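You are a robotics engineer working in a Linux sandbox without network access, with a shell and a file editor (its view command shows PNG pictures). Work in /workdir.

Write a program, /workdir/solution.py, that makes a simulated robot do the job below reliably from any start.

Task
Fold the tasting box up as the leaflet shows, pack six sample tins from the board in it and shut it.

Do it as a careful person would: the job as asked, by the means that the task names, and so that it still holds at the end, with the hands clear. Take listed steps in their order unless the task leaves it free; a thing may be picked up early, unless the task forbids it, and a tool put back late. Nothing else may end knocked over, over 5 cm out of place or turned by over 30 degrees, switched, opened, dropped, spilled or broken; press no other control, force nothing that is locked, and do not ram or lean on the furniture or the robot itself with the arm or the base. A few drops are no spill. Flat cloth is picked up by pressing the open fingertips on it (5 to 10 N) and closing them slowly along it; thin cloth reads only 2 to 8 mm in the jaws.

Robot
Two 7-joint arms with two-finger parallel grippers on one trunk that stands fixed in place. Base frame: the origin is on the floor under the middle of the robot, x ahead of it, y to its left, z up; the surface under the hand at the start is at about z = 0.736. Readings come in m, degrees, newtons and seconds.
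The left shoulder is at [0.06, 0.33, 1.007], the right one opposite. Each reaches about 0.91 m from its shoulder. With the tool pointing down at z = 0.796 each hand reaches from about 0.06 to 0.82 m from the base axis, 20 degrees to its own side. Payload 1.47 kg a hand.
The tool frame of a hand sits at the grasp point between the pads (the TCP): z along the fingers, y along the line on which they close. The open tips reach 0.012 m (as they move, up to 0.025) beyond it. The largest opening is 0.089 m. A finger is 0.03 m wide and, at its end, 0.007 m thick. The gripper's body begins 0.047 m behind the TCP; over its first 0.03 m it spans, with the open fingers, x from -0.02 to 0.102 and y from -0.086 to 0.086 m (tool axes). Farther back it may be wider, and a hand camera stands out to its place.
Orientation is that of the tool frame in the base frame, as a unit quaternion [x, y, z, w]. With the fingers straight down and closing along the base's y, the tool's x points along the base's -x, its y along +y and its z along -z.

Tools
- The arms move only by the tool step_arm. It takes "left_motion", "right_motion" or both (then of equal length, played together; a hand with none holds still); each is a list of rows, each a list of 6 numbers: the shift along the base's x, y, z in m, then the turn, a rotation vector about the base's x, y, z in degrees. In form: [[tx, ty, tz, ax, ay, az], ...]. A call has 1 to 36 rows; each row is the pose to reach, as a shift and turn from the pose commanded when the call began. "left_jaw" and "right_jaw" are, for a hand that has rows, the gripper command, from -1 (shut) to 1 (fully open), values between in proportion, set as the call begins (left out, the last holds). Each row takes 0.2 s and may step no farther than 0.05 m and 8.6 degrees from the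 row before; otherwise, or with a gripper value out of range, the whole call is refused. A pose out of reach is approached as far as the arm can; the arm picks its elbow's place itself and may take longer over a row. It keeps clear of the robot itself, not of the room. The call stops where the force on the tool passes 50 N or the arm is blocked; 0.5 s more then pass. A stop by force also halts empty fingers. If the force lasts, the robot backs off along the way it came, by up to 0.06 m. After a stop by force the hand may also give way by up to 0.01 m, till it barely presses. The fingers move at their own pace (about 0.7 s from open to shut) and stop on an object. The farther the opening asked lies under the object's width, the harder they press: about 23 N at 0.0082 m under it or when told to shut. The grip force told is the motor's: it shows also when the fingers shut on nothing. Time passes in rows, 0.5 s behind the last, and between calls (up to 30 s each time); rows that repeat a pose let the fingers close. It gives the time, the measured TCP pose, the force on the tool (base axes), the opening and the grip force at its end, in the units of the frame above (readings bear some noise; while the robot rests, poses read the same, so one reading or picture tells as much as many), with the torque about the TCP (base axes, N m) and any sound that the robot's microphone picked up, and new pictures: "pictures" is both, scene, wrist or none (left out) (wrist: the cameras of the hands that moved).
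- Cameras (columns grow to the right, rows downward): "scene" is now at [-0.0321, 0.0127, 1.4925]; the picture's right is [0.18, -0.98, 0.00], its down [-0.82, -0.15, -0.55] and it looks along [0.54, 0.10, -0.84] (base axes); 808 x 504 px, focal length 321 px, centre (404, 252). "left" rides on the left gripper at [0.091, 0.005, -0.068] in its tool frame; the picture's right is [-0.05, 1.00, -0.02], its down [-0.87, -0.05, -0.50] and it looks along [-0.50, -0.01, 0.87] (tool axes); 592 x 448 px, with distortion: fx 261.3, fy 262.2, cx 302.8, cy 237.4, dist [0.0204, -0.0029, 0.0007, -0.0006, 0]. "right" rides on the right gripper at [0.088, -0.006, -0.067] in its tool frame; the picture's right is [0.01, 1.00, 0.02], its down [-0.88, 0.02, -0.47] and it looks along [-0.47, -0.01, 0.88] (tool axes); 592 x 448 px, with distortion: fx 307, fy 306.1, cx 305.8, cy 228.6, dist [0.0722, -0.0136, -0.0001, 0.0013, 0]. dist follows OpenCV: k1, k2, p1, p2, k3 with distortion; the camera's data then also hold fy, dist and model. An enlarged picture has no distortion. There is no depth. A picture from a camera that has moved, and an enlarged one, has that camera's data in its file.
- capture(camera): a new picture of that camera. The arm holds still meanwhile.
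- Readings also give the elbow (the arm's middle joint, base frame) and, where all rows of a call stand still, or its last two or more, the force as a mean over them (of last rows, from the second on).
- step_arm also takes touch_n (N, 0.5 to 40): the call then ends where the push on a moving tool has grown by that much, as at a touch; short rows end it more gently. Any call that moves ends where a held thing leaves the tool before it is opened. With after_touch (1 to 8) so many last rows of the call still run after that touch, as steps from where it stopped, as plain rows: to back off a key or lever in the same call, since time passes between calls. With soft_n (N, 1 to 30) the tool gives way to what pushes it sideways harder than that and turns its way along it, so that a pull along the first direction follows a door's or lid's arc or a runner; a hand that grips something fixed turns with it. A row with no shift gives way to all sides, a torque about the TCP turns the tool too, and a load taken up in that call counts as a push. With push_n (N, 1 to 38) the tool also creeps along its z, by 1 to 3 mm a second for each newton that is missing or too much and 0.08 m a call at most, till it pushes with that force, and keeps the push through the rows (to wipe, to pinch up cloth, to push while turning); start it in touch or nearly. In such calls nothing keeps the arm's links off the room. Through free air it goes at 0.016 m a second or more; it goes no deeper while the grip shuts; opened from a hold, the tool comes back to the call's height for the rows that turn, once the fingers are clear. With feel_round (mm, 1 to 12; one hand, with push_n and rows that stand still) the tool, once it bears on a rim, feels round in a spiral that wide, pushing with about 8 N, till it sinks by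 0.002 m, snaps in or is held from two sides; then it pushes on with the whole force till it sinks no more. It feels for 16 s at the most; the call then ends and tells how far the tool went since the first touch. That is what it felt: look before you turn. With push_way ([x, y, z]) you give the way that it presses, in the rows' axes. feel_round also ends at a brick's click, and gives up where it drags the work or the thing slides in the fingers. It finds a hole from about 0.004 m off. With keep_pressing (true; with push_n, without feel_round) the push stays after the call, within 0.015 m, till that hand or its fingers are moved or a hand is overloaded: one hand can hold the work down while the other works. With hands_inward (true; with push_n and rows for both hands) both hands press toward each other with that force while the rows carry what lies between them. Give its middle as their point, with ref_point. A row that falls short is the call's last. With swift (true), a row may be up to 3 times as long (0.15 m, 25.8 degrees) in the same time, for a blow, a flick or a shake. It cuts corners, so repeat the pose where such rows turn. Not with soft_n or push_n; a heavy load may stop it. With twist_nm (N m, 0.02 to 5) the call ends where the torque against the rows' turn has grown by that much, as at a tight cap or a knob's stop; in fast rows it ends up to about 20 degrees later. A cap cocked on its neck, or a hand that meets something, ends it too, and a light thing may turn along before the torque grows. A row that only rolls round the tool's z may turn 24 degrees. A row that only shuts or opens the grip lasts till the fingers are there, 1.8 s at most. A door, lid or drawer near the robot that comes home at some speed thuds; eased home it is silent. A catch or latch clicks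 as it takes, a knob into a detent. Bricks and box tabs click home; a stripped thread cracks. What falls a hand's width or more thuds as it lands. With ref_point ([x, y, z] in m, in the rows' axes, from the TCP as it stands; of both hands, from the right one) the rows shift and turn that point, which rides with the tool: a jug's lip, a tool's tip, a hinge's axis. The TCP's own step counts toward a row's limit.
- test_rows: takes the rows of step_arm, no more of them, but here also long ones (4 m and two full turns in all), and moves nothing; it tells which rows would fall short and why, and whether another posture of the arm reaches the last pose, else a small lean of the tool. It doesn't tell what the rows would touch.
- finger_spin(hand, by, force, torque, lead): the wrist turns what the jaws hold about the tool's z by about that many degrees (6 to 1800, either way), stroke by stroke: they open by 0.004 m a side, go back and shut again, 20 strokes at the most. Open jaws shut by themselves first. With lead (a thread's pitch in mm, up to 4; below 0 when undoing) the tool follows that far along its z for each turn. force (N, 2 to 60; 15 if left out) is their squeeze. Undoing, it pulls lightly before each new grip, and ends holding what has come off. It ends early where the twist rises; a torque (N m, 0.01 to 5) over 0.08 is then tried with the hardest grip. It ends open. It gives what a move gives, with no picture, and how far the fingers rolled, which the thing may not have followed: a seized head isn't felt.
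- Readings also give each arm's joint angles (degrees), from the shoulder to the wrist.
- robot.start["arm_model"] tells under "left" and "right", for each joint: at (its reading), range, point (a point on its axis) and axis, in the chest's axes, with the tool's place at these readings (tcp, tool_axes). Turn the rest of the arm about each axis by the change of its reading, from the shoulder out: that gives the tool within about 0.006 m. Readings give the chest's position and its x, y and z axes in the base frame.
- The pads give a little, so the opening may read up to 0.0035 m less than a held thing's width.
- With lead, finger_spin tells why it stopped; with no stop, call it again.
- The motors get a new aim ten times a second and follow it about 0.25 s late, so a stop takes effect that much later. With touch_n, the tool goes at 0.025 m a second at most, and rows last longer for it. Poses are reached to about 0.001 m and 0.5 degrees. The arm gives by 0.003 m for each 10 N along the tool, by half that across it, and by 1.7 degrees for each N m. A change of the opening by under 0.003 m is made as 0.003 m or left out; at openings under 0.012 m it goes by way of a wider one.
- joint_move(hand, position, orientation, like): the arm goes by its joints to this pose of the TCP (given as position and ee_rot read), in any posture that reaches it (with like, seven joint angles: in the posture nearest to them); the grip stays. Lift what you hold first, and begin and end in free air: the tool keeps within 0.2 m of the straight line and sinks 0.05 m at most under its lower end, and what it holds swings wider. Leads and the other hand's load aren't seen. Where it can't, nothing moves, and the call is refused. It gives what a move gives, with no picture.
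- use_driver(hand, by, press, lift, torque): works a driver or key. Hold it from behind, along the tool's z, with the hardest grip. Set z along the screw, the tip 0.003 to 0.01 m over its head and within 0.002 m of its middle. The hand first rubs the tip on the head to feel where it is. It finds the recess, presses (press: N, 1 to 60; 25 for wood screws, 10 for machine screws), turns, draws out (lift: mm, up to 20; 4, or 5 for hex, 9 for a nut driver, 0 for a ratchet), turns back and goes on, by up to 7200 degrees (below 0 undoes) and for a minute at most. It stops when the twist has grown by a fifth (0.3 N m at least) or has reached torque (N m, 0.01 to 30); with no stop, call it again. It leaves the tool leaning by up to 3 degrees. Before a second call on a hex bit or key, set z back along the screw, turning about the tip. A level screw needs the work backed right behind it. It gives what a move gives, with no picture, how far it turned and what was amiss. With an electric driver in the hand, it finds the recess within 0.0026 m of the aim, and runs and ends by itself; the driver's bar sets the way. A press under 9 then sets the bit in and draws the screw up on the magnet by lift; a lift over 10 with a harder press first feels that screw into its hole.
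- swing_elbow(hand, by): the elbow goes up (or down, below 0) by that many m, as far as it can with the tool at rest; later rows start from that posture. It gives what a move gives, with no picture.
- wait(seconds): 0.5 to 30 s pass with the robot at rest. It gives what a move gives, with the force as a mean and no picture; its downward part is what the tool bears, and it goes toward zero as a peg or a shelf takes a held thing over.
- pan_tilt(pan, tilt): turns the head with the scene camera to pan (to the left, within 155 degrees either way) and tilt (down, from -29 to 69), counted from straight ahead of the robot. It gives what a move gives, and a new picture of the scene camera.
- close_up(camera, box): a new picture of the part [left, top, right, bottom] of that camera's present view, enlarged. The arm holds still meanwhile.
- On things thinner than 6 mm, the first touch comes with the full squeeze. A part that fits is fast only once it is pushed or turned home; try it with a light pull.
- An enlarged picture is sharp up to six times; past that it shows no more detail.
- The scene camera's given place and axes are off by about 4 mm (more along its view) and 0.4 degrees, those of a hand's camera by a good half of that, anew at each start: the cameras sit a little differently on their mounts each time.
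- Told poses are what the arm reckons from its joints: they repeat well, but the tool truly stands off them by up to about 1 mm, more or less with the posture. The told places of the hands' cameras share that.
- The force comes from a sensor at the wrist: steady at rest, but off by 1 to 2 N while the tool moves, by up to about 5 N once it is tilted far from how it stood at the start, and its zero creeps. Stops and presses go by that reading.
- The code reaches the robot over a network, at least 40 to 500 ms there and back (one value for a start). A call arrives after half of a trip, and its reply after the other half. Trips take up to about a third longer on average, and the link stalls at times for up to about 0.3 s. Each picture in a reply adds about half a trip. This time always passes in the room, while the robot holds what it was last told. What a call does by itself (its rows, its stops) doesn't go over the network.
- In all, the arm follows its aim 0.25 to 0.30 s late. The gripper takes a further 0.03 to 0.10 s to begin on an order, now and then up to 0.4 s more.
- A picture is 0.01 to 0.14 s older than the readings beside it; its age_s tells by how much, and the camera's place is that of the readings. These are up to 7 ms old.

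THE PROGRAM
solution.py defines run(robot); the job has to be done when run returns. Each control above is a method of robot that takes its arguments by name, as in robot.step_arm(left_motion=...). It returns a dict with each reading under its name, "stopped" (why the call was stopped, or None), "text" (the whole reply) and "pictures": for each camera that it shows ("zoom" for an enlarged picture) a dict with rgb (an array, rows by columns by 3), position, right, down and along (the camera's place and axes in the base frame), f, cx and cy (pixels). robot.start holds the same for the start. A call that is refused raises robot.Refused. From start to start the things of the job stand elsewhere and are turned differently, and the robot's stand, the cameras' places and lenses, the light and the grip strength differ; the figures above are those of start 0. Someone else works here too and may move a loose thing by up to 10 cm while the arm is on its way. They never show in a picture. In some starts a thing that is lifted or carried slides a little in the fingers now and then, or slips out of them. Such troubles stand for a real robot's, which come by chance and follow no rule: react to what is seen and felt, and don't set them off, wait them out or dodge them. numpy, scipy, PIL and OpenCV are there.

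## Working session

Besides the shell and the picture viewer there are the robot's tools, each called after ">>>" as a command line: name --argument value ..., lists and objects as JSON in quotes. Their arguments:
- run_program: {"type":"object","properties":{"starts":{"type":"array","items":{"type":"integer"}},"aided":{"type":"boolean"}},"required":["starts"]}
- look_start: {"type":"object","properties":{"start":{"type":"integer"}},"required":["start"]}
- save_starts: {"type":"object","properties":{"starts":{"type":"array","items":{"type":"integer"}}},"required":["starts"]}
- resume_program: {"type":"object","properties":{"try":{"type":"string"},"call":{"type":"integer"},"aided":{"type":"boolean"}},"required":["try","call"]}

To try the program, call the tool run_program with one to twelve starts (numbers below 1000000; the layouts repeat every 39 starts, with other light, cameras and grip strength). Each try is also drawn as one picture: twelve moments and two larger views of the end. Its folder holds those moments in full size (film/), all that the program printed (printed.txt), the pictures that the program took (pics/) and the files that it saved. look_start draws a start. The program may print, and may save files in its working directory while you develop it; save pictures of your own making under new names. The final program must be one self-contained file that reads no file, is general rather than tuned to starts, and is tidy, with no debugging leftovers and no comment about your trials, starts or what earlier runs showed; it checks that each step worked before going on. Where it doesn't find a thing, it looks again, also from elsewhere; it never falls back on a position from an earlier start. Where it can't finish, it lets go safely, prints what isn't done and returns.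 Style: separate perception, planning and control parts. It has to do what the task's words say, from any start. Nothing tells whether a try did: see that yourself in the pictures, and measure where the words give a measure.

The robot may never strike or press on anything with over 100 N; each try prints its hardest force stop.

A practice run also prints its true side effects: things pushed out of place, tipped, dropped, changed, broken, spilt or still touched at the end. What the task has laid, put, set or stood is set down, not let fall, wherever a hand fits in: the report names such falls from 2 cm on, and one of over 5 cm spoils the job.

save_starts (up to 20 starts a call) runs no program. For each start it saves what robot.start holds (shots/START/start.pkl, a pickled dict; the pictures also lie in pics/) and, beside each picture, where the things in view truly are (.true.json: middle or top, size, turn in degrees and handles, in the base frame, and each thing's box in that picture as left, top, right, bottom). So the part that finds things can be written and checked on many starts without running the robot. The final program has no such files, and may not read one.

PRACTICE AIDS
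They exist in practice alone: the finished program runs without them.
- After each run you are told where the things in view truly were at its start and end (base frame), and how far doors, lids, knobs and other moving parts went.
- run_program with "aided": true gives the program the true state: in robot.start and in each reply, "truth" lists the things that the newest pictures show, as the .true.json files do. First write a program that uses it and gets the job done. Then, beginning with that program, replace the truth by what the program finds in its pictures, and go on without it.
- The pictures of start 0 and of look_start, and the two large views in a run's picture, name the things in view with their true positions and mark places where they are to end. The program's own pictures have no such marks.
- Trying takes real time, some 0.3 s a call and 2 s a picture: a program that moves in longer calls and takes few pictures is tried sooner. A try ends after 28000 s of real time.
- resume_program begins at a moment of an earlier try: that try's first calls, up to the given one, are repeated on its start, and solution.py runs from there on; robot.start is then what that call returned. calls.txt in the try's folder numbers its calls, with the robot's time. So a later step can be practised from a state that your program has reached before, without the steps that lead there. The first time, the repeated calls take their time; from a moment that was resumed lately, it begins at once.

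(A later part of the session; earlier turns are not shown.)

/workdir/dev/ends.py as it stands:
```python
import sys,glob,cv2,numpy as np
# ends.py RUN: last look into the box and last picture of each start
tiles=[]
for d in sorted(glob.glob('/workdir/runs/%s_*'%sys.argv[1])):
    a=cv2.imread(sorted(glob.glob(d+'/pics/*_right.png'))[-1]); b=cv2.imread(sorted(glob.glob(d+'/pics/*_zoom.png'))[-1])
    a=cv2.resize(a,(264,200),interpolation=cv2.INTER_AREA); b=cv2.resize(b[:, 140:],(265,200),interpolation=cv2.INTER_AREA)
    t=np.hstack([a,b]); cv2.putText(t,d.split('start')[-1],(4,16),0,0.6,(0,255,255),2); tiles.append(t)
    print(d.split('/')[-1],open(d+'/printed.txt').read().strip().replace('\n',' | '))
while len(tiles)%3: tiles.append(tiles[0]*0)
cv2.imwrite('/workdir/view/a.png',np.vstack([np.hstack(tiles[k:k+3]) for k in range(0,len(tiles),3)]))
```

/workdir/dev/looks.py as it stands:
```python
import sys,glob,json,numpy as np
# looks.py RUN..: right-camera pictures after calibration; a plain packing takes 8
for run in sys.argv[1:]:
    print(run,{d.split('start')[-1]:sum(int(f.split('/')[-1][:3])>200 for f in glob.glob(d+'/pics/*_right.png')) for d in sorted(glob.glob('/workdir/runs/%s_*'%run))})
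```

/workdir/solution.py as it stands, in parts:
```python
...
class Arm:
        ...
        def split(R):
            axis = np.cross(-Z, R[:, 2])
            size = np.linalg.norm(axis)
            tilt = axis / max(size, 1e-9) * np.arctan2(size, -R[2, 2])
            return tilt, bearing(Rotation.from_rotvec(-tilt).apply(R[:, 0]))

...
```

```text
truly, at the start (base frame, m): tasting box middle [0.428, 0.338, 0.735], turned -81.0 degrees; sample tin middle [0.613, 0.092, 0.753], turned 163.0 degrees; tasting box inside top [0.43, 0.338, 0.736], turned -81.0 degrees; sample tin middle [0.535, 0.118, 0.753], turned -142.0 degrees; sample tin middle [0.466, -0.024, 0.753], turned -50.0 degrees; sample tin middle [0.549, 0.016, 0.753], turned -27.0 degrees; sample tin middle [0.439, 0.082, 0.753], turned 106.0 degrees; sample tin middle [0.624, 0.006, 0.753], turned 7.0 degrees; tasting box left side middle [0.411, 0.447, 0.735], turned to -0.0 degrees (shut 90.0, open 0.0); tasting box left front ear middle [0.317, 0.433, 0.735], turned to -0.0 degrees (shut 90.0, open 0.0); tasting box front wall middle [0.336, 0.324, 0.735], turned to -0.0 degrees (shut 90.0, open 0.0); tasting box left back ear middle [0.503, 0.461, 0.735], turned to 0.0 degrees (shut 90.0, open 0.0); tasting box back wall middle [0.52, 0.352, 0.735], turned to -0.0 degrees (shut 90.0, open 0.0); tasting box wall top middle [0.309, 0.319, 0.735], turned to -0.0 degrees (shut 90.0, open 0.0); tasting box inner wall middle [0.282, 0.315, 0.735], turned to -0.0 degrees (shut 90.0, open 0.0); tasting box right side middle [0.445, 0.229, 0.735], turned to 0.0 degrees (shut 90.0, open 0.0)
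truly, at the end (base frame, m): tasting box middle [0.425, 0.217, 0.735], turned -8.0 degrees; tasting box inside top [0.425, 0.219, 0.736], turned -8.0 degrees; sample tin middle [0.376, 0.256, 0.746], turned 103.0 degrees; sample tin middle [0.469, 0.188, 0.746], turned 160.0 degrees; sample tin middle [0.371, 0.202, 0.746], turned 4.0 degrees; sample tin middle [0.421, 0.196, 0.746], turned -53.0 degrees; ring burr middle [0.665, -0.299, 0.743], turned -104.0 degrees; cone burr middle [0.731, -0.329, 0.748], turned -57.0 degrees; burr spring middle [0.72, -0.262, 0.739], turned -121.0 degrees; tasting box right back ear middle [0.493, 0.274, 0.759], turned to 89.4 degrees (shut 90.0, open 0.0); tasting box back wall middle [0.435, 0.287, 0.759], turned to 87.3 degrees (shut 90.0, open 0.0); tasting box left back ear middle [0.375, 0.291, 0.759], turned to 89.4 degrees (shut 90.0, open 0.0); tasting box lid middle [0.426, 0.224, 0.783], turned to 92.1 degrees (shut 90.0, open 0.0); tasting box right lid wing middle [0.506, 0.209, 0.765], turned to 91.8 degrees (shut 90.0, open 0.0); copper hopper middle [0.866, -0.29, 0.751], turned -19.0 degrees; tasting box right side middle [0.51, 0.205, 0.759], turned to 89.5 degrees (shut 90.0, open 0.0)
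truly, parts that move: tasting box left side turns from 90 (shut) to 0 (open) degrees: -0 at the start, -0 to 159.9 on the way, 89.7 at the end; tasting box left front ear turns from 90 (shut) to 0 (open) degrees: -0 at the start, -75.1 to 93.7 on the way, 89.6 at the end; tasting box front wall turns from 90 (shut) to 0 (open) degrees: -0 at the start, -0 to 90.7 on the way, 89.4 at the end; tasting box left back ear turns from 90 (shut) to 0 (open) degrees: 0 at the start, -75.1 to 90 on the way, 89.4 at the end; tasting box back wall turns from 90 (shut) to 0 (open) degrees: -0 at the start, -0.1 to 90.5 on the way, 87.3 at the end; tasting box wall top turns from 90 (shut) to 0 (open) degrees: -0 at the start, -0.1 to 97 on the way, 91.2 at the end; tasting box inner wall turns from 90 (shut) to 0 (open) degrees: -0 at the start, -0 to 109.4 on the way, 88 at the end; tasting box right side turns from 90 (shut) to 0 (open) degrees: 0 at the start, 0 to 159.9 on the way, 89.5 at the end
The box is folded, packed and shut.

start 217: the program ran to its end; ended at 835 s after 418 calls; force stops 0; side effects: none; picture: runs/106_start217/film.png
truly, at the start (base frame, m): tasting box middle [0.419, 0.236, 0.745], turned -94.0 degrees; sample tin middle [0.389, 0.051, 0.764], turned -117.0 degrees; tasting box inside top [0.421, 0.236, 0.746], turned -94.0 degrees; sample tin middle [0.537, 0.011, 0.764], turned 153.0 degrees; sample tin middle [0.355, -0.047, 0.764], turned -120.0 degrees; sample tin middle [0.505, -0.092, 0.764], turned -77.0 degrees; sample tin middle [0.406, -0.047, 0.764], turned 88.0 degrees; sample tin middle [0.429, 0.012, 0.764], turned -89.0 degrees; board middle [0.441, -0.017, 0.749], turned -106.0 degrees; burr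 spring middle [0.549, -0.326, 0.749], turned -26.0 degrees; tasting box front wall middle [0.326, 0.243, 0.745], turned to -0.0 degrees (shut 90.0, open 0.0); tasting box wall top middle [0.299, 0.244, 0.745], turned to -0.0 degrees (shut 90.0, open 0.0); tasting box left side middle [0.427, 0.346, 0.745], turned to 0.0 degrees (shut 90.0, open 0.0); tasting box left front ear middle [0.332, 0.353, 0.745], turned to -0.0 degrees (shut 90.0, open 0.0); tasting box inner wall middle [0.272, 0.246, 0.745], turned to 0.0 degrees (shut 90.0, open 0.0); tasting box back wall middle [0.512, 0.229, 0.745], turned to -0.0 degrees (shut 90.0, open 0.0)
truly, at the end (base frame, m): tasting box middle [0.42, 0.201, 0.745], turned -9.0 degrees; sample tin middle [0.476, 0.223, 0.756], turned -122.0 degrees; tasting box inside top [0.42, 0.203, 0.746], turned -9.0 degrees; sample tin middle [0.375, 0.239, 0.756], turned 149.0 degrees; sample tin middle [0.424, 0.233, 0.756], turned -73.0 degrees; sample tin middle [0.467, 0.17, 0.756], turned 58.0 degrees; sample tin middle [0.367, 0.185, 0.756], turned -123.0 degrees; sample tin middle [0.417, 0.179, 0.756], turned -80.0 degrees; burr spring middle [0.549, -0.326, 0.749], turned -26.0 degrees; cone burr middle [0.639, -0.422, 0.757], turned -117.0 degrees; ring burr middle [0.504, -0.428, 0.752], turned -102.0 degrees; copper hopper middle [0.704, -0.374, 0.762], turned -69.0 degrees; box leaflet middle [0.799, 0.391, 0.876], turned -81.0 degrees; tasting box right back ear middle [0.489, 0.257, 0.769], turned to 89.4 degrees (shut 90.0, open 0.0); tasting box back wall middle [0.431, 0.271, 0.769], turned to 87.4 degrees (shut 90.0, open 0.0); tasting box left back ear middle [0.371, 0.276, 0.769], turned to 89.4 degrees (shut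 90.0, open 0.0)
truly, parts that move: tasting box front wall turns from 90 (shut) to 0 (open) degrees: -0 at the start, -0 to 90.7 on the way, 89.4 at the end; tasting box wall top turns from 90 (shut) to 0 (open) degrees: -0 at the start, -0 to 97.2 on the way, 88.9 at the end; tasting box left side turns from 90 (shut) to 0 (open) degrees: 0 at the start, 0 to 159.5 on the way, 89.6 at the end; tasting box left front ear turns from 90 (shut) to 0 (open) degrees: -0 at the start, -73.6 to 90.9 on the way, 89.6 at the end; tasting box inner wall turns from 90 (shut) to 0 (open) degrees: 0 at the start, 0 to 108.8 on the way, 90.3 at the end; tasting box back wall turns from 90 (shut) to 0 (open) degrees: -0 at the start, -0.1 to 90.5 on the way, 87.4 at the end; tasting box left back ear turns from 90 (shut) to 0 (open) degrees: 0 at the start, -73.6 to 90 on the way, 89.4 at the end; tasting box left lid wing turns from 90 (shut) to 0 (open) degrees: 0 at the start, -0.1 to 158.7 on the way, 91.3 at the end
The box is folded, packed and shut.

start 218: the program ran to its end; ended at 682 s after 410 calls; force stops 0; side effects: none; picture: runs/106_start218/film.png
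truly, at the start (base frame, m): tasting box middle [0.451, 0.254, 0.74], turned 1.0 degrees; sample tin middle [0.402, -0.063, 0.759], turned -119.0 degrees; tasting box inside top [0.451, 0.256, 0.742], turned 1.0 degrees; sample tin middle [0.526, -0.088, 0.759], turned -20.0 degrees; sample tin middle [0.583, -0.087, 0.759], turned -86.0 degrees; sample tin middle [0.555, -0.017, 0.759], turned 68.0 degrees; sample tin middle [0.491, -0.046, 0.759], turned -94.0 degrees; sample tin middle [0.439, -0.138, 0.759], turned -2.0 degrees; tasting box front wall middle [0.452, 0.161, 0.74], turned to -0.0 degrees (shut 90.0, open 0.0); tasting box wall top middle [0.452, 0.134, 0.74], turned to -0.0 degrees (shut 90.0, open 0.0); tasting box right side middle [0.562, 0.255, 0.74], turned to 0.0 degrees (shut 90.0, open 0.0); tasting box back wall middle [0.45, 0.348, 0.74], turned to -0.0 degrees (shut 90.0, open 0.0); tasting box left side middle [0.341, 0.253, 0.74], turned to 0.0 degrees (shut 90.0, open 0.0); tasting box right front ear middle [0.563, 0.16, 0.74], turned to -0.0 degrees (shut 90.0, open 0.0); tasting box inner wall middle [0.453, 0.107, 0.74], turned to 0.0 degrees (shut 90.0, open 0.0); tasting box left front ear middle [0.342, 0.158, 0.74], turned to -0.0 degrees (shut 90.0, open 0.0)
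truly, at the end (base frame, m): tasting box middle [0.477, 0.131, 0.74], turned 11.0 degrees; sample tin middle [0.522, 0.169, 0.752], turned 64.0 degrees; tasting box inside top [0.477, 0.133, 0.742], turned 11.0 degrees; sample tin middle [0.42, 0.15, 0.752], turned -78.0 degrees; sample tin middle [0.473, 0.161, 0.752], turned -104.0 degrees; sample tin middle [0.532, 0.118, 0.752], turned -23.0 degrees; sample tin middle [0.43, 0.098, 0.752], turned -69.0 degrees; sample tin middle [0.482, 0.109, 0.752], turned 14.0 degrees; burr spring middle [0.602, -0.361, 0.745], turned -43.0 degrees; cone burr middle [0.637, -0.399, 0.753], turned -46.0 degrees; ring burr middle [0.506, -0.483, 0.748], turned -64.0 degrees; copper hopper middle [0.732, -0.333, 0.756], turned -60.0 degrees; tasting box right back ear middle [0.522, 0.208, 0.764], turned to 89.4 degrees (shut 90.0, open 0.0); napkin middle [0.318, 0.733, 0.758], its own corners [[0.318, 0.731, 0.739], [0.374, 0.659, 0.754], [0.388, 0.724, 0.739], [0.22, 0.83, 0.77]], 25% lying open; board middle [0.509, -0.077, 0.744], turned -78.0 degrees; tasting box back wall middle [0.463, 0.2, 0.764], turned to 87.4 degrees (shut 90.0, open 0.0)
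truly, parts that move: tasting box front wall turns from 90 (shut) to 0 (open) degrees: -0 at the start, -0 to 90.6 on the way, 89.4 at the end; tasting box wall top turns from 90 (shut) to 0 (open) degrees: -0 at the start, -0.1 to 98.3 on the way, 92.8 at the end; tasting box right side turns from 90 (shut) to 0 (open) degrees: 0 at the start, 0 to 159.9 on the way, 89.5 at the end; tasting box back wall turns from 90 (shut) to 0 (open) degrees: -0 at the start, -0.1 to 90.5 on the way, 87.4 at the end; tasting box left side turns from 90 (shut) to 0 (open) degrees: 0 at the start, 0 to 159.9 on the way, 89.9 at the end; tasting box right front ear turns from 90 (shut) to 0 (open) degrees: -0 at the start, -75.2 to 92 on the way, 89.6 at the end; tasting box inner wall turns from 90 (shut) to 0 (open) degrees: 0 at the start, 0 to 108.5 on the way, 86.4 at the end; tasting box left front ear turns from 90 (shut) to 0 (open) degrees: -0 at the start, -75 to 92.1 on the way, 89.6 at the end
The box is folded, packed and shut.

start 219: the program ran to its end; ended at 720 s after 416 calls; force stops 0; side effects: none; picture: runs/106_start219/film.png
truly, at the start (base frame, m): tasting box middle [0.557, 0.282, 0.732], turned -47.0 degrees; sample tin middle [0.585, -0.049, 0.751], turned 173.0 degrees; tasting box inside top [0.558, 0.284, 0.734], turned -47.0 degrees; sample tin middle [0.501, -0.094, 0.751], turned 104.0 degrees; sample tin middle [0.634, -0.088, 0.751], turned 51.0 degrees; sample tin middle [0.64, -0.03, 0.751], turned 169.0 degrees; sample tin middle [0.508, -0.017, 0.751], turned 115.0 degrees; sample tin middle [0.561, -0.111, 0.751], turned 155.0 degrees; burr spring middle [0.657, -0.312, 0.737], turned -55.0 degrees;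 board middle [0.584, -0.064, 0.736], turned -88.0 degrees; tasting box inner wall middle [0.449, 0.182, 0.732], turned to 0.0 degrees (shut 90.0, open 0.0); tasting box wall top middle [0.469, 0.2, 0.732], turned to -0.0 degrees (shut 90.0, open 0.0); tasting box front wall middle [0.489, 0.219, 0.732], turned to -0.0 degrees (shut 90.0, open 0.0); tasting box left front ear middle [0.412, 0.299, 0.732], turned to -0.0 degrees (shut 90.0, open 0.0); tasting box left side middle [0.482, 0.363, 0.732], turned to 0.0 degrees (shut 90.0, open 0.0); tasting box right front ear middle [0.563, 0.137, 0.732], turned to -0.0 degrees (shut 90.0, open 0.0)
truly, at the end (base frame, m): tasting box middle [0.474, 0.138, 0.732], turned -4.0 degrees; sample tin middle [0.528, 0.164, 0.744], turned 116.0 degrees; tasting box inside top [0.474, 0.139, 0.734], turned -4.0 degrees; sample tin middle [0.426, 0.171, 0.744], turned 70.0 degrees; sample tin middle [0.477, 0.168, 0.744], turned -166.0 degrees; sample tin middle [0.522, 0.111, 0.744], turned 52.0 degrees; sample tin middle [0.421, 0.117, 0.744], turned 105.0 degrees; sample tin middle [0.473, 0.114, 0.744], turned 156.0 degrees; ring burr middle [0.642, -0.455, 0.739], turned -68.0 degrees; burr spring middle [0.657, -0.312, 0.737], turned -55.0 degrees; cone burr middle [0.711, -0.373, 0.744], turned -102.0 degrees; copper hopper middle [0.804, -0.336, 0.747], turned -110.0 degrees; napkin middle [0.458, 0.77, 0.75], its own corners [[0.458, 0.767, 0.731], [0.51, 0.692, 0.746], [0.527, 0.756, 0.731], [0.365, 0.872, 0.761]], 25% lying open; tasting box back wall middle [0.48, 0.208, 0.756], turned to 87.3 degrees (shut 90.0, open 0.0); tasting box right back ear middle [0.539, 0.199, 0.756], turned to 89.4 degrees (shut 90.0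, open 0.0); board middle [0.584, -0.064, 0.736], turned -88.0 degrees
truly, parts that move: tasting box inner wall turns from 90 (shut) to 0 (open) degrees: 0 at the start, 0 to 109.6 on the way, 87.8 at the end; tasting box wall top turns from 90 (shut) to 0 (open) degrees: -0 at the start, -0.1 to 98.1 on the way, 91.4 at the end; tasting box front wall turns from 90 (shut) to 0 (open) degrees: -0 at the start, -0 to 90.8 on the way, 89.4 at the end; tasting box left front ear turns from 90 (shut) to 0 (open) degrees: -0 at the start, -74.8 to 96.5 on the way, 89.6 at the end; tasting box left side turns from 90 (shut) to 0 (open) degrees: 0 at the start, 0 to 159.9 on the way, 89.8 at the end; tasting box right front ear turns from 90 (shut) to 0 (open) degrees: -0 at the start, -75 to 97.1 on the way, 89.6 at the end; tasting box left lid wing turns from 90 (shut) to 0 (open) degrees: 0 at the start, 0 to 159.1 on the way, 91.1 at the end; tasting box left back ear turns from 90 (shut) to 0 (open) degrees: 0 at the start, -74.7 to 90 on the way, 89.4 at the end
The box is folded, packed and shut.

start 220: the program ran to its end; ended at 778 s after 406 calls; force stops 0; side effects: none; picture: runs/106_start220/film.png
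truly, at the start (base frame, m): tasting box middle [0.448, 0.067, 0.733], turned -103.0 degrees; sample tin middle [0.345, -0.206, 0.752], turned 45.0 degrees; tasting box inside top [0.45, 0.067, 0.735], turned -103.0 degrees; sample tin middle [0.49, -0.159, 0.752], turned -70.0 degrees; sample tin middle [0.387, -0.155, 0.752], turned 94.0 degrees; sample tin middle [0.437, -0.229, 0.752], turned -102.0 degrees; sample tin middle [0.534, -0.192, 0.752], turned 169.0 degrees; sample tin middle [0.519, -0.261, 0.752], turned -180.0 degrees; board middle [0.458, -0.207, 0.737], turned -110.0 degrees; tasting box left side middle [0.472, 0.175, 0.733], turned to 0.0 degrees (shut 90.0, open 0.0); tasting box front wall middle [0.357, 0.088, 0.733], turned to -0.0 degrees (shut 90.0, open 0.0); tasting box back wall middle [0.539, 0.047, 0.733], turned to -0.0 degrees (shut 90.0, open 0.0); tasting box wall top middle [0.33, 0.094, 0.733], turned to -0.0 degrees (shut 90.0, open 0.0); tasting box left front ear middle [0.38, 0.196, 0.733], turned to -0.0 degrees (shut 90.0, open 0.0); tasting box left back ear middle [0.563, 0.155, 0.733], turned to 0.0 degrees (shut 90.0, open 0.0); tasting box right side middle [0.424, -0.041, 0.733], turned to 0.0 degrees (shut 90.0, open 0.0)
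truly, at the end (base frame, m): tasting box middle [0.47, 0.133, 0.733], turned -14.0 degrees; sample tin middle [0.527, 0.149, 0.746], turned -80.0 degrees; tasting box inside top [0.47, 0.135, 0.735], turned -14.0 degrees; sample tin middle [0.427, 0.175, 0.746], turned 124.0 degrees; sample tin middle [0.477, 0.163, 0.746], turned 160.0 degrees; sample tin middle [0.514, 0.097, 0.746], turned 35.0 degrees; sample tin middle [0.415, 0.12, 0.746], turned -111.0 degrees; sample tin middle [0.464, 0.11, 0.746], turned 171.0 degrees; napkin middle [0.477, 0.584, 0.751], its own corners [[0.477, 0.581, 0.733], [0.518, 0.5, 0.747], [0.544, 0.561, 0.733], [0.399, 0.698, 0.763]], 25% lying open; burr spring middle [0.505, -0.522, 0.738], turned -114.0 degrees; copper hopper middle [0.651, -0.572, 0.749], turned -58.0 degrees; board middle [0.458, -0.207, 0.737], turned -110.0 degrees; cone burr middle [0.571, -0.615, 0.747], turned -113.0 degrees; tasting box back wall middle [0.487, 0.202, 0.758], turned to 87.3 degrees (shut 90.0, open 0.0); ring burr middle [0.464, -0.667, 0.741], turned -79.0 degrees; tasting box left back ear middle [0.428, 0.212, 0.757], turned to 89.4 degrees (shut 90.0, open 0.0)
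truly, parts that move: tasting box left side turns from 90 (shut) to 0 (open) degrees: 0 at the start, 0 to 159.9 on the way, 90.1 at the end; tasting box front wall turns from 90 (shut) to 0 (open) degrees: -0 at the start, -0 to 90.7 on the way, 89.4 at the end; tasting box back wall turns from 90 (shut) to 0 (open) degrees: -0 at the start, -0 to 90.5 on the way, 87.3 at the end; tasting box wall top turns from 90 (shut) to 0 (open) degrees: -0 at the start, -0 to 96.6 on the way, 93.7 at the end; tasting box left front ear turns from 90 (shut) to 0 (open) degrees: -0 at the start, -75 to 93.5 on the way, 89.6 at the end; tasting box left back ear turns from 90 (shut) to 0 (open) degrees: 0 at the start, -75 to 90 on the way, 89.4 at the end; tasting box right side turns from 90 (shut) to 0 (open) degrees: 0 at the start, 0 to 159.6 on the way, 89.8 at the end; tasting box right back ear turns from 90 (shut) to 0 (open) degrees: 0 at the start, -74.4 to 90 on the way, 89.4 at the end
The box is folded, packed and shut.

start 221: the program ran to its end; ended at 717 s after 428 calls; force stops 0; side effects: none; picture: runs/106_start221/film.png
truly, at the start (base frame, m): tasting box middle [0.649, 0.114, 0.736], turned 37.0 degrees; sample tin middle [0.504, -0.103, 0.754], turned 46.0 degrees; tasting box inside top [0.648, 0.115, 0.737], turned 37.0 degrees; sample tin middle [0.575, -0.193, 0.754], turned -37.0 degrees; sample tin middle [0.58, -0.131, 0.754], turned 142.0 degrees; sample tin middle [0.489, -0.217, 0.754], turned -109.0 degrees; sample tin middle [0.657, -0.145, 0.754], turned 18.0 degrees; sample tin middle [0.635, -0.248, 0.754], turned 141.0 degrees; board middle [0.564, -0.174, 0.739], turned -96.0 degrees; burr spring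 middle [0.458, -0.509, 0.74], turned -43.0 degrees; ring burr middle [0.525, -0.519, 0.744], turned -94.0 degrees; tasting box left lid wing middle [0.459, 0.202, 0.736], turned to 0.0 degrees (shut 90.0, open 0.0); tasting box left back ear middle [0.505, 0.122, 0.736], turned to 0.0 degrees (shut 90.0, open 0.0); cone burr middle [0.541, -0.588, 0.749], turned -93.0 degrees; tasting box left side middle [0.561, 0.048, 0.736], turned to 0.0 degrees (shut 90.0, open 0.0); tasting box lid middle [0.541, 0.259, 0.736], turned to 0.0 degrees (shut 90.0, open 0.0)
truly, at the end (base frame, m): tasting box middle [0.577, 0.041, 0.736], turned 6.0 degrees; sample tin middle [0.622, 0.077, 0.748], turned 58.0 degrees; tasting box inside top [0.576, 0.042, 0.737], turned 6.0 degrees; sample tin middle [0.524, 0.063, 0.748], turned 163.0 degrees; sample tin middle [0.574, 0.072, 0.748], turned 29.0 degrees; sample tin middle [0.632, 0.022, 0.748], turned -17.0 degrees; sample tin middle [0.528, 0.011, 0.748], turned -98.0 degrees; sample tin middle [0.579, 0.016, 0.748], turned 153.0 degrees; ring burr middle [0.525, -0.519, 0.744], turned -94.0 degrees; napkin middle [0.678, 0.641, 0.753], its own corners [[0.677, 0.639, 0.735], [0.705, 0.552, 0.749], [0.74, 0.609, 0.735], [0.618, 0.766, 0.765]], 25% lying open; burr spring middle [0.458, -0.509, 0.74], turned -43.0 degrees; copper hopper middle [0.635, -0.585, 0.753], turned -80.0 degrees; cone burr middle [0.541, -0.588, 0.749], turned -93.0 degrees; board middle [0.564, -0.174, 0.739], turned -96.0 degrees; tasting box wall top middle [0.584, -0.025, 0.784], turned to 90.6 degrees (shut 90.0, open 0.0)
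truly, parts that move: tasting box left lid wing turns from 90 (shut) to 0 (open) degrees: 0 at the start, 0 to 159.2 on the way, 90.6 at the end; tasting box left back ear turns from 90 (shut) to 0 (open) degrees: 0 at the start, -73.5 to 90 on the way, 89.4 at the end; tasting box left side turns from 90 (shut) to 0 (open) degrees: 0 at the start, 0 to 159.5 on the way, 89.9 at the end; tasting box lid turns from 90 (shut) to 0 (open) degrees: 0 at the start, -0.3 to 92.6 on the way, 92.5 at the end; tasting box lid flap turns from 90 (shut) to 0 (open) degrees: 0 at the start, 0 to 138.4 on the way, 87.1 at the end; tasting box right lid wing turns from 90 (shut) to 0 (open) degrees: 0 at the start, 0 to 159 on the way, 90.7 at the end; tasting box back wall turns from 90 (shut) to 0 (open) degrees: -0 at the start, -0.1 to 90.5 on the way, 87.3 at the end; tasting box front wall turns from 90 (shut) to 0 (open) degrees: -0 at the start, -0 to 90.7 on the way, 89.4 at the end
The box is folded, packed and shut.

start 222: the program ran to its end; ended at 736 s after 415 calls; force stops 0; side effects: none; picture: runs/106_start222/film.png
truly, at the start (base frame, m): tasting box middle [0.548, 0.193, 0.747], turned -80.0 degrees; sample tin middle [0.494, -0.159, 0.767], turned -12.0 degrees; tasting box inside top [0.55, 0.194, 0.749], turned -80.0 degrees; sample tin middle [0.568, -0.129, 0.767], turned -95.0 degrees; sample tin middle [0.634, -0.195, 0.767], turned 126.0 degrees; sample tin middle [0.582, -0.197, 0.767], turned -167.0 degrees; sample tin middle [0.484, -0.081, 0.767], turned 179.0 degrees; sample tin middle [0.637, -0.135, 0.767], turned 92.0 degrees; tasting box wall top middle [0.429, 0.172, 0.747], turned to -0.0 degrees (shut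 90.0, open 0.0); tasting box front wall middle [0.456, 0.177, 0.747], turned to -0.0 degrees (shut 90.0, open 0.0); tasting box inner wall middle [0.403, 0.167, 0.747], turned to 0.0 degrees (shut 90.0, open 0.0); tasting box right front ear middle [0.474, 0.068, 0.747], turned to -0.0 degrees (shut 90.0, open 0.0); tasting box left front ear middle [0.435, 0.285, 0.747], turned to -0.0 degrees (shut 90.0, open 0.0); tasting box right side middle [0.568, 0.084, 0.747], turned to 0.0 degrees (shut 90.0, open 0.0); tasting box left side middle [0.528, 0.302, 0.747], turned to 0.0 degrees (shut 90.0, open 0.0); tasting box back wall middle [0.64, 0.21, 0.747], turned to -0.0 degrees (shut 90.0, open 0.0)
truly, at the end (base frame, m): tasting box middle [0.503, 0.114, 0.747], turned -4.0 degrees; sample tin middle [0.557, 0.14, 0.759], turned -180.0 degrees; tasting box inside top [0.503, 0.116, 0.749], turned -4.0 degrees; sample tin middle [0.453, 0.148, 0.759], turned -94.0 degrees; sample tin middle [0.553, 0.086, 0.759], turned -10.0 degrees; sample tin middle [0.502, 0.09, 0.759], turned -164.0 degrees; burr spring middle [0.605, -0.438, 0.752], turned -133.0 degrees; cone burr middle [0.668, -0.473, 0.76], turned -128.0 degrees; napkin middle [0.566, 0.698, 0.765], its own corners [[0.565, 0.696, 0.746], [0.606, 0.614, 0.761], [0.632, 0.675, 0.746], [0.489, 0.813, 0.777]], 25% lying open; ring burr middle [0.546, -0.543, 0.755], turned -43.0 degrees; copper hopper middle [0.794, -0.484, 0.764], turned -127.0 degrees; board middle [0.576, -0.144, 0.751], turned -97.0 degrees; tasting box back wall middle [0.508, 0.184, 0.772], turned to 87.3 degrees (shut 90.0, open 0.0); tasting box right back ear middle [0.568, 0.175, 0.772], turned to 89.4 degrees (shut 90.0,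 open 0.0); tasting box left back ear middle [0.449, 0.184, 0.771], turned to 89.4 degrees (shut 90.0, open 0.0)
truly, parts that move: tasting box wall top turns from 90 (shut) to 0 (open) degrees: -0 at the start, -0.1 to 98 on the way, 90.1 at the end; tasting box front wall turns from 90 (shut) to 0 (open) degrees: -0 at the start, -0 to 90.7 on the way, 89.4 at the end; tasting box inner wall turns from 90 (shut) to 0 (open) degrees: 0 at the start, 0 to 109.7 on the way, 89 at the end; tasting box right front ear turns from 90 (shut) to 0 (open) degrees: -0 at the start, -74.9 to 93.5 on the way, 89.6 at the end; tasting box left front ear turns from 90 (shut) to 0 (open) degrees: -0 at the start, -74.5 to 93.5 on the way, 89.6 at the end; tasting box right side turns from 90 (shut) to 0 (open) degrees: 0 at the start, 0 to 159.8 on the way, 89.3 at the end; tasting box left side turns from 90 (shut) to 0 (open) degrees: 0 at the start, 0 to 159.7 on the way, 90.3 at the end; tasting box back wall turns from 90 (shut) to 0 (open) degrees: -0 at the start, -0.1 to 90.5 on the way, 87.3 at the end
The box is folded, packed and shut.

start 223: the program ran to its end; ended at 646 s after 399 calls; force stops 0; side effects: none; picture: runs/106_start223/film.png
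truly, at the start (base frame, m): tasting box middle [0.521, 0.101, 0.732], turned -41.0 degrees; sample tin middle [0.341, -0.124, 0.751], turned 88.0 degrees; tasting box inside top [0.522, 0.102, 0.733], turned -41.0 degrees; sample tin middle [0.398, -0.247, 0.751], turned -153.0 degrees; sample tin middle [0.439, -0.143, 0.751], turned 164.0 degrees; sample tin middle [0.329, -0.245, 0.751], turned -39.0 degrees; sample tin middle [0.465, -0.26, 0.751], turned -85.0 degrees; sample tin middle [0.492, -0.197, 0.751], turned -5.0 degrees; tasting box inner wall middle [0.423, -0.01, 0.732], turned to 0.0 degrees (shut 90.0, open 0.0); tasting box wall top middle [0.441, 0.01, 0.732], turned to -0.0 degrees (shut 90.0, open 0.0); board middle [0.416, -0.201, 0.735], turned -105.0 degrees; tasting box front wall middle [0.459, 0.03, 0.732], turned to -0.0 degrees (shut 90.0, open 0.0); tasting box left front ear middle [0.375, 0.102, 0.732], turned to -0.0 degrees (shut 90.0, open 0.0); tasting box left side middle [0.437, 0.174, 0.732], turned to 0.0 degrees (shut 90.0, open 0.0); tasting box right front ear middle [0.541, -0.044, 0.732], turned to -0.0 degrees (shut 90.0, open 0.0); tasting box right side middle [0.604, 0.028, 0.732], turned to 0.0 degrees (shut 90.0, open 0.0)
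truly, at the end (base frame, m): tasting box middle [0.5, 0.13, 0.732], turned -13.0 degrees; sample tin middle [0.555, 0.147, 0.744], turned 156.0 degrees; tasting box inside top [0.5, 0.131, 0.733], turned -13.0 degrees; sample tin middle [0.456, 0.17, 0.744], turned 80.0 degrees; napkin middle [0.495, 0.632, 0.75], its own corners [[0.495, 0.63, 0.731], [0.535, 0.547, 0.746], [0.562, 0.608, 0.731], [0.419, 0.747, 0.761]], 25% lying open; cone burr middle [0.544, -0.559, 0.745], turned -86.0 degrees; burr spring middle [0.472, -0.524, 0.737], turned -122.0 degrees; copper hopper middle [0.702, -0.554, 0.748], turned -41.0 degrees; ring burr middle [0.439, -0.576, 0.739], turned -82.0 degrees; board middle [0.416, -0.201, 0.735], turned -105.0 degrees; tasting box back wall middle [0.516, 0.198, 0.756], turned to 87.3 degrees (shut 90.0, open 0.0); tasting box left back ear middle [0.457, 0.208, 0.756], turned to 89.4 degrees (shut 90.0, open 0.0); tasting box right back ear middle [0.573, 0.18, 0.756], turned to 89.4 degrees (shut 90.0, open 0.0)
truly, parts that move: tasting box inner wall turns from 90 (shut) to 0 (open) degrees: 0 at the start, 0 to 109.1 on the way, 87.3 at the end; tasting box wall top turns from 90 (shut) to 0 (open) degrees: -0 at the start, -0.1 to 96.4 on the way, 91.9 at the end; tasting box front wall turns from 90 (shut) to 0 (open) degrees: -0 at the start, -0 to 91 on the way, 89.4 at the end; tasting box left front ear turns from 90 (shut) to 0 (open) degrees: -0 at the start, -74.6 to 98.8 on the way, 89.6 at the end; tasting box left side turns from 90 (shut) to 0 (open) degrees: 0 at the start, 0 to 159.9 on the way, 89.8 at the end; tasting box right front ear turns from 90 (shut) to 0 (open) degrees: -0 at the start, -74.9 to 96.3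 on the way, 89.6 at the end; tasting box right side turns from 90 (shut) to 0 (open) degrees: 0 at the start, 0 to 159.8 on the way, 89.4 at the end; tasting box left lid wing turns from 90 (shut) to 0 (open) degrees: 0 at the start, 0 to 159.4 on the way, 90.7 at the end
The box is folded, packed and shut.

start 224: the program ran to its end; ended at 746 s after 437 calls; force stops 0; side effects: none; picture: runs/106_start224/film.png
truly, at the start (base frame, m): tasting box middle [0.537, 0.164, 0.733], turned -79.0 degrees; sample tin middle [0.568, -0.141, 0.753], turned 93.0 degrees; tasting box inside top [0.539, 0.165, 0.734], turned -79.0 degrees; sample tin middle [0.48, -0.092, 0.753], turned 76.0 degrees; sample tin middle [0.636, -0.165, 0.753], turned -103.0 degrees; sample tin middle [0.539, -0.096, 0.753], turned 97.0 degrees; sample tin middle [0.508, -0.157, 0.753], turned 106.0 degrees; sample tin middle [0.603, -0.056, 0.753], turned -172.0 degrees; board middle [0.563, -0.121, 0.736], turned -76.0 degrees; tasting box inner wall middle [0.392, 0.135, 0.733], turned to 0.0 degrees (shut 90.0, open 0.0); tasting box right front ear middle [0.466, 0.037, 0.733], turned to -0.0 degrees (shut 90.0, open 0.0); tasting box wall top middle [0.419, 0.14, 0.733], turned to -0.0 degrees (shut 90.0, open 0.0); tasting box front wall middle [0.446, 0.146, 0.733], turned to -0.0 degrees (shut 90.0, open 0.0); tasting box left front ear middle [0.422, 0.254, 0.733], turned to -0.0 degrees (shut 90.0, open 0.0); tasting box right side middle [0.559, 0.056, 0.733], turned to 0.0 degrees (shut 90.0, open 0.0); tasting box left side middle [0.515, 0.273, 0.733], turned to 0.0 degrees (shut 90.0, open 0.0)
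truly, at the end (base frame, m): tasting box middle [0.507, 0.109, 0.733], turned -4.0 degrees; sample tin middle [0.562, 0.134, 0.746], turned -171.0 degrees; tasting box inside top [0.507, 0.11, 0.734], turned -4.0 degrees; sample tin middle [0.459, 0.14, 0.746], turned 78.0 degrees; sample tin middle [0.511, 0.136, 0.746], turned 77.0 degrees; sample tin middle [0.557, 0.079, 0.746], turned 64.0 degrees; sample tin middle [0.456, 0.088, 0.746], turned -101.0 degrees; sample tin middle [0.508, 0.085, 0.746], turned 108.0 degrees; burr spring middle [0.559, -0.44, 0.738], turned -50.0 degrees; napkin middle [0.583, 0.66, 0.75], its own corners [[0.583, 0.658, 0.732], [0.619, 0.574, 0.746], [0.649, 0.633, 0.732], [0.513, 0.779, 0.762]], 25% lying open; cone burr middle [0.626, -0.55, 0.745], turned -115.0 degrees; ring burr middle [0.46, -0.534, 0.741], turned -108.0 degrees; copper hopper middle [0.735, -0.519, 0.75], turned -80.0 degrees; board middle [0.563, -0.121, 0.736], turned -76.0 degrees; tasting box back wall middle [0.512, 0.179, 0.757], turned to 87.4 degrees (shut 90.0, open 0.0)
truly, parts that move: tasting box inner wall turns from 90 (shut) to 0 (open) degrees: 0 at the start, 0 to 108.8 on the way, 86.4 at the end; tasting box right front ear turns from 90 (shut) to 0 (open) degrees: -0 at the start, -75.3 to 94.1 on the way, 89.6 at the end; tasting box wall top turns from 90 (shut) to 0 (open) degrees: -0 at the start, -0.1 to 97.8 on the way, 92.8 at the end; tasting box front wall turns from 90 (shut) to 0 (open) degrees: -0 at the start, -0 to 90.6 on the way, 89.4 at the end; tasting box left front ear turns from 90 (shut) to 0 (open) degrees: -0 at the start, -74.7 to 94.3 on the way, 89.6 at the end; tasting box right side turns from 90 (shut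) to 0 (open) degrees: 0 at the start, 0 to 159.9 on the way, 89.5 at the end; tasting box left side turns from 90 (shut) to 0 (open) degrees: 0 at the start, 0 to 159.8 on the way, 90 at the end; tasting box left back ear turns from 90 (shut) to 0 (open) degrees: 0 at the start, -74.6 to 90 on the way, 89.4 at the end
The box is folded, packed and shut.
```

```bash
cd /workdir && cmp solution.py bak/final_103.py && echo SAME; python3 dev/ends.py 106; python3 dev/looks.py 106; wc -l solution.py; grep -n -i -E "truth|open\(|pickle|imwrite|\.save\(|debug|start [0-9]|TODO" solution.py | head -20
```

```text
SAME
106_start213 The box is folded, packed and shut.
106_start214 The box is folded, packed and shut.
106_start215 The box is folded, packed and shut.
106_start216 The box is folded, packed and shut.
106_start217 The box is folded, packed and shut.
106_start218 The box is folded, packed and shut.
106_start219 The box is folded, packed and shut.
106_start220 The box is folded, packed and shut.
106_start221 The box is folded, packed and shut.
106_start222 The box is folded, packed and shut.
106_start223 The box is folded, packed and shut.
106_start224 The box is folded, packed and shut.
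106 {'213': 8, '214': 8, '215': 10, '216': 8, '217': 8, '218': 8, '219': 8, '220': 8, '221': 8, '222': 8, '223': 8, '224': 8}
1866 solution.py
```

View /workdir/view/a.png

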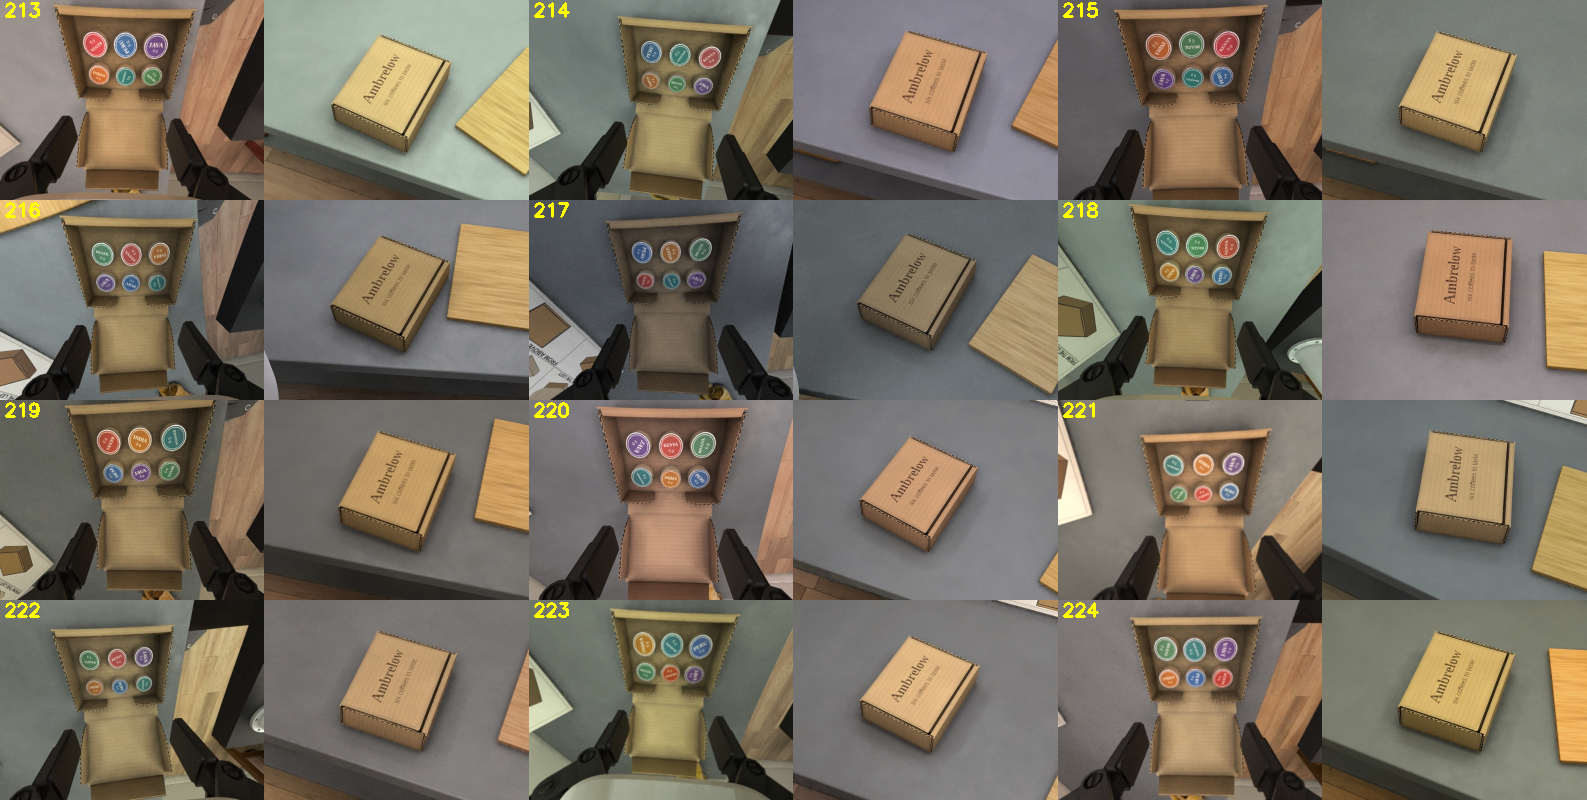

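```bash
cd /workdir && cat dev/looks.py; d=$(ls -d */106_start215 2>/dev/null || find . -maxdepth 3 -type d -name '106_start215'); echo $d; cat $d/printed.txt; wc -l $d/calls.txt; grep -n -i -E "capture|close_up" $d/calls.txt | cut -c1-160 | tail -45
```

```text
import sys,glob,json,numpy as np
# looks.py RUN..: right-camera pictures after calibration; a plain packing takes 8
for run in sys.argv[1:]:
    print(run,{d.split('start')[-1]:sum(int(f.split('/')[-1][:3])>200 for f in glob.glob(d+'/pics/*_right.png')) for d in sorted(glob.glob('/workdir/runs/%s_*'%run))})
runs/106_start215
The box is folded, packed and shut.
443 runs/106_start215/calls.txt
246:246 443.5 s close_up
250:250 450.3 s close_up
253:253 456.8 s close_up
255:255 458.9 s close_up
261:261 471.7 s close_up
269:269 487.7 s close_up
270:270 488.1 s close_up
274:274 494.0 s close_up
277:277 499.7 s close_up
279:279 501.8 s close_up
285:285 513.8 s close_up
293:293 529.7 s close_up
294:294 530.1 s close_up
296:296 531.6 s close_up
302:302 543.6 s close_up
307:307 553.8 s close_up
308:308 554.2 s close_up
311:311 558.7 s close_up
318:318 570.7 s close_up
322:322 576.5 s capture
324:324 579.6 s close_up
325:325 580.0 s close_up
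327:327 583.0 s capture
333:333 594.3 s close_up
339:339 602.6 s capture
347:347 613.5 s capture
349:349 616.7 s close_up
350:350 617.1 s close_up
352:352 619.9 s capture
358:358 630.4 s close_up
364:364 639.5 s capture
370:370 649.7 s close_up
376:376 659.4 s capture
382:382 670.1 s close_up
388:388 679.4 s capture
394:394 690.3 s close_up
400:400 698.9 s capture
406:406 709.1 s close_up
413:413 718.8 s capture
415:415 722.9 s close_up
416:416 723.2 s close_up
418:418 726.8 s close_up
422:422 731.6 s close_up
442:442 779.7 s close_up
443:443 780.1 s close_up
```

```bash
cd /workdir && ls runs/106_start215/pics | grep right.png | tail -12; python3 - <<'E'
import glob,cv2,numpy as np
fs=[f for f in sorted(glob.glob('/workdir/runs/106_start215/pics/*_right.png')) if int(f.split('/')[-1][:3])>200][:6]
ims=[]
for f in fs:
    im=cv2.imread(f); cv2.putText(im,f.split('/')[-1],(5,25),0,0.8,(0,255,255),2); ims.append(cv2.resize(im,(520,394)))
cv2.imwrite('/workdir/view/b215.png',np.vstack([np.hstack(ims[:3]),np.hstack(ims[3:6])]))
E
sed -n 322,366p runs/106_start215/calls.txt | cut -c1-140; grep -n "def pack" solution.py
```

```text
069_right.png
073_right.png
365_right.png
371_right.png
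383_right.png
392_right.png
397_right.png
409_right.png
422_right.png
435_right.png
447_right.png
461_right.png
322 576.5 s capture
323 579.4 s step_arm
324 579.6 s close_up
325 580.0 s close_up
326 582.8 s step_arm
327 583.0 s capture
328 584.9 s step_arm
329 586.7 s step_arm
330 588.6 s step_arm
331 590.6 s step_arm
332 594.1 s step_arm
333 594.3 s close_up
334 595.9 s step_arm
335 597.9 s step_arm
336 599.1 s step_arm
337 600.4 s step_arm
338 602.4 s step_arm
339 602.6 s capture
340 604.5 s step_arm
341 606.3 s step_arm
342 607.6 s step_arm
343 609.0 s step_arm
344 610.1 s step_arm
345 612.1 s step_arm
346 613.3 s wait
347 613.5 s capture
348 616.5 s step_arm
349 616.7 s close_up
350 617.1 s close_up
351 619.7 s step_arm
352 619.9 s capture
353 621.8 s step_arm
354 623.6 s step_arm
355 625.3 s step_arm
356 626.6 s step_arm
357 630.1 s step_arm
358 630.4 s close_up
359 631.9 s step_arm
360 634.0 s step_arm
361 635.2 s step_arm
362 636.6 s step_arm
363 639.3 s step_arm
364 639.5 s capture
365 642.2 s step_arm
366 644.0 s step_arm
1685:    def pack(self):
```

View /workdir/view/b215.png

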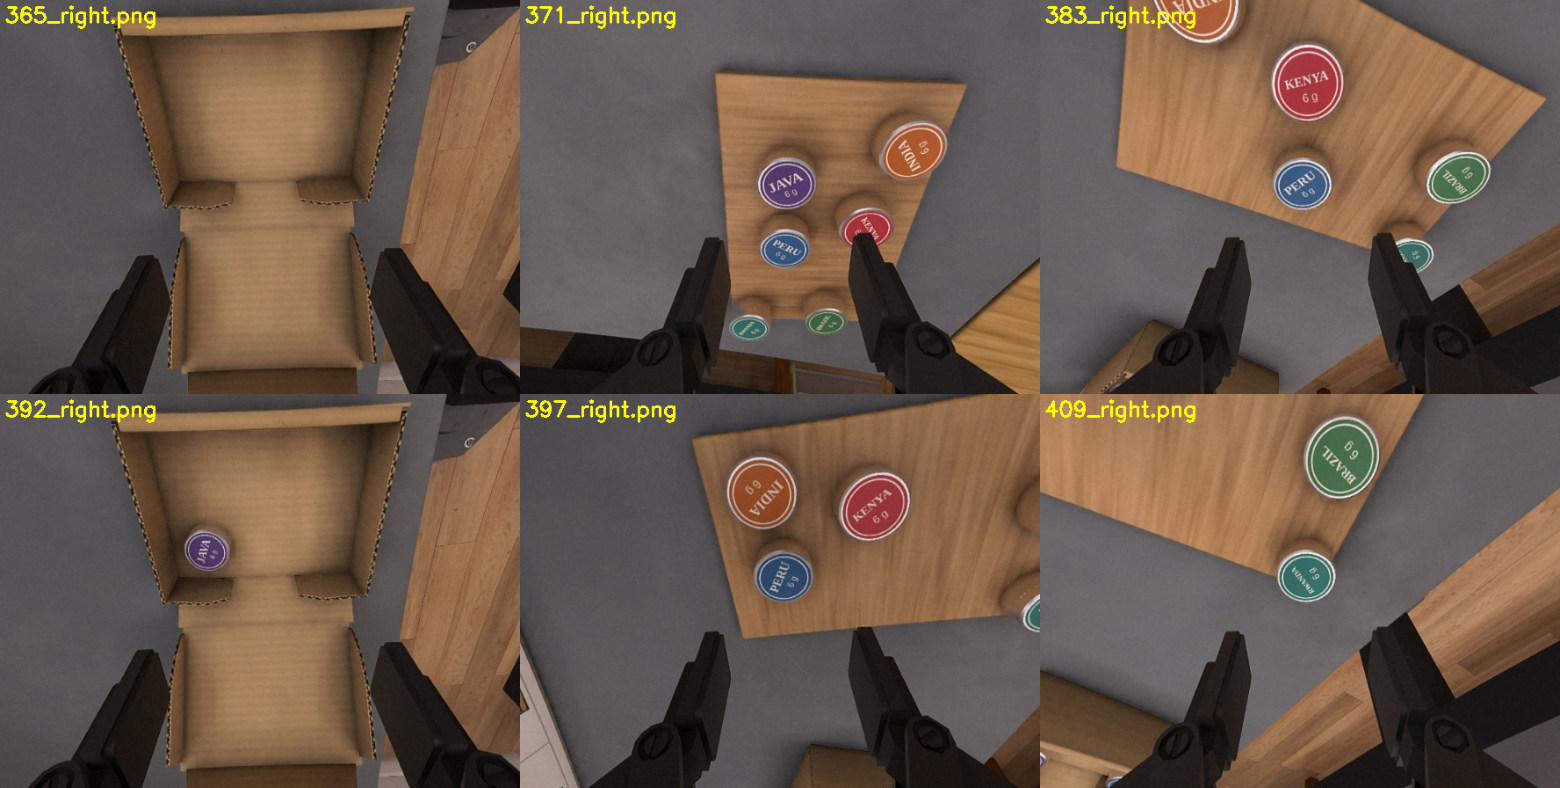

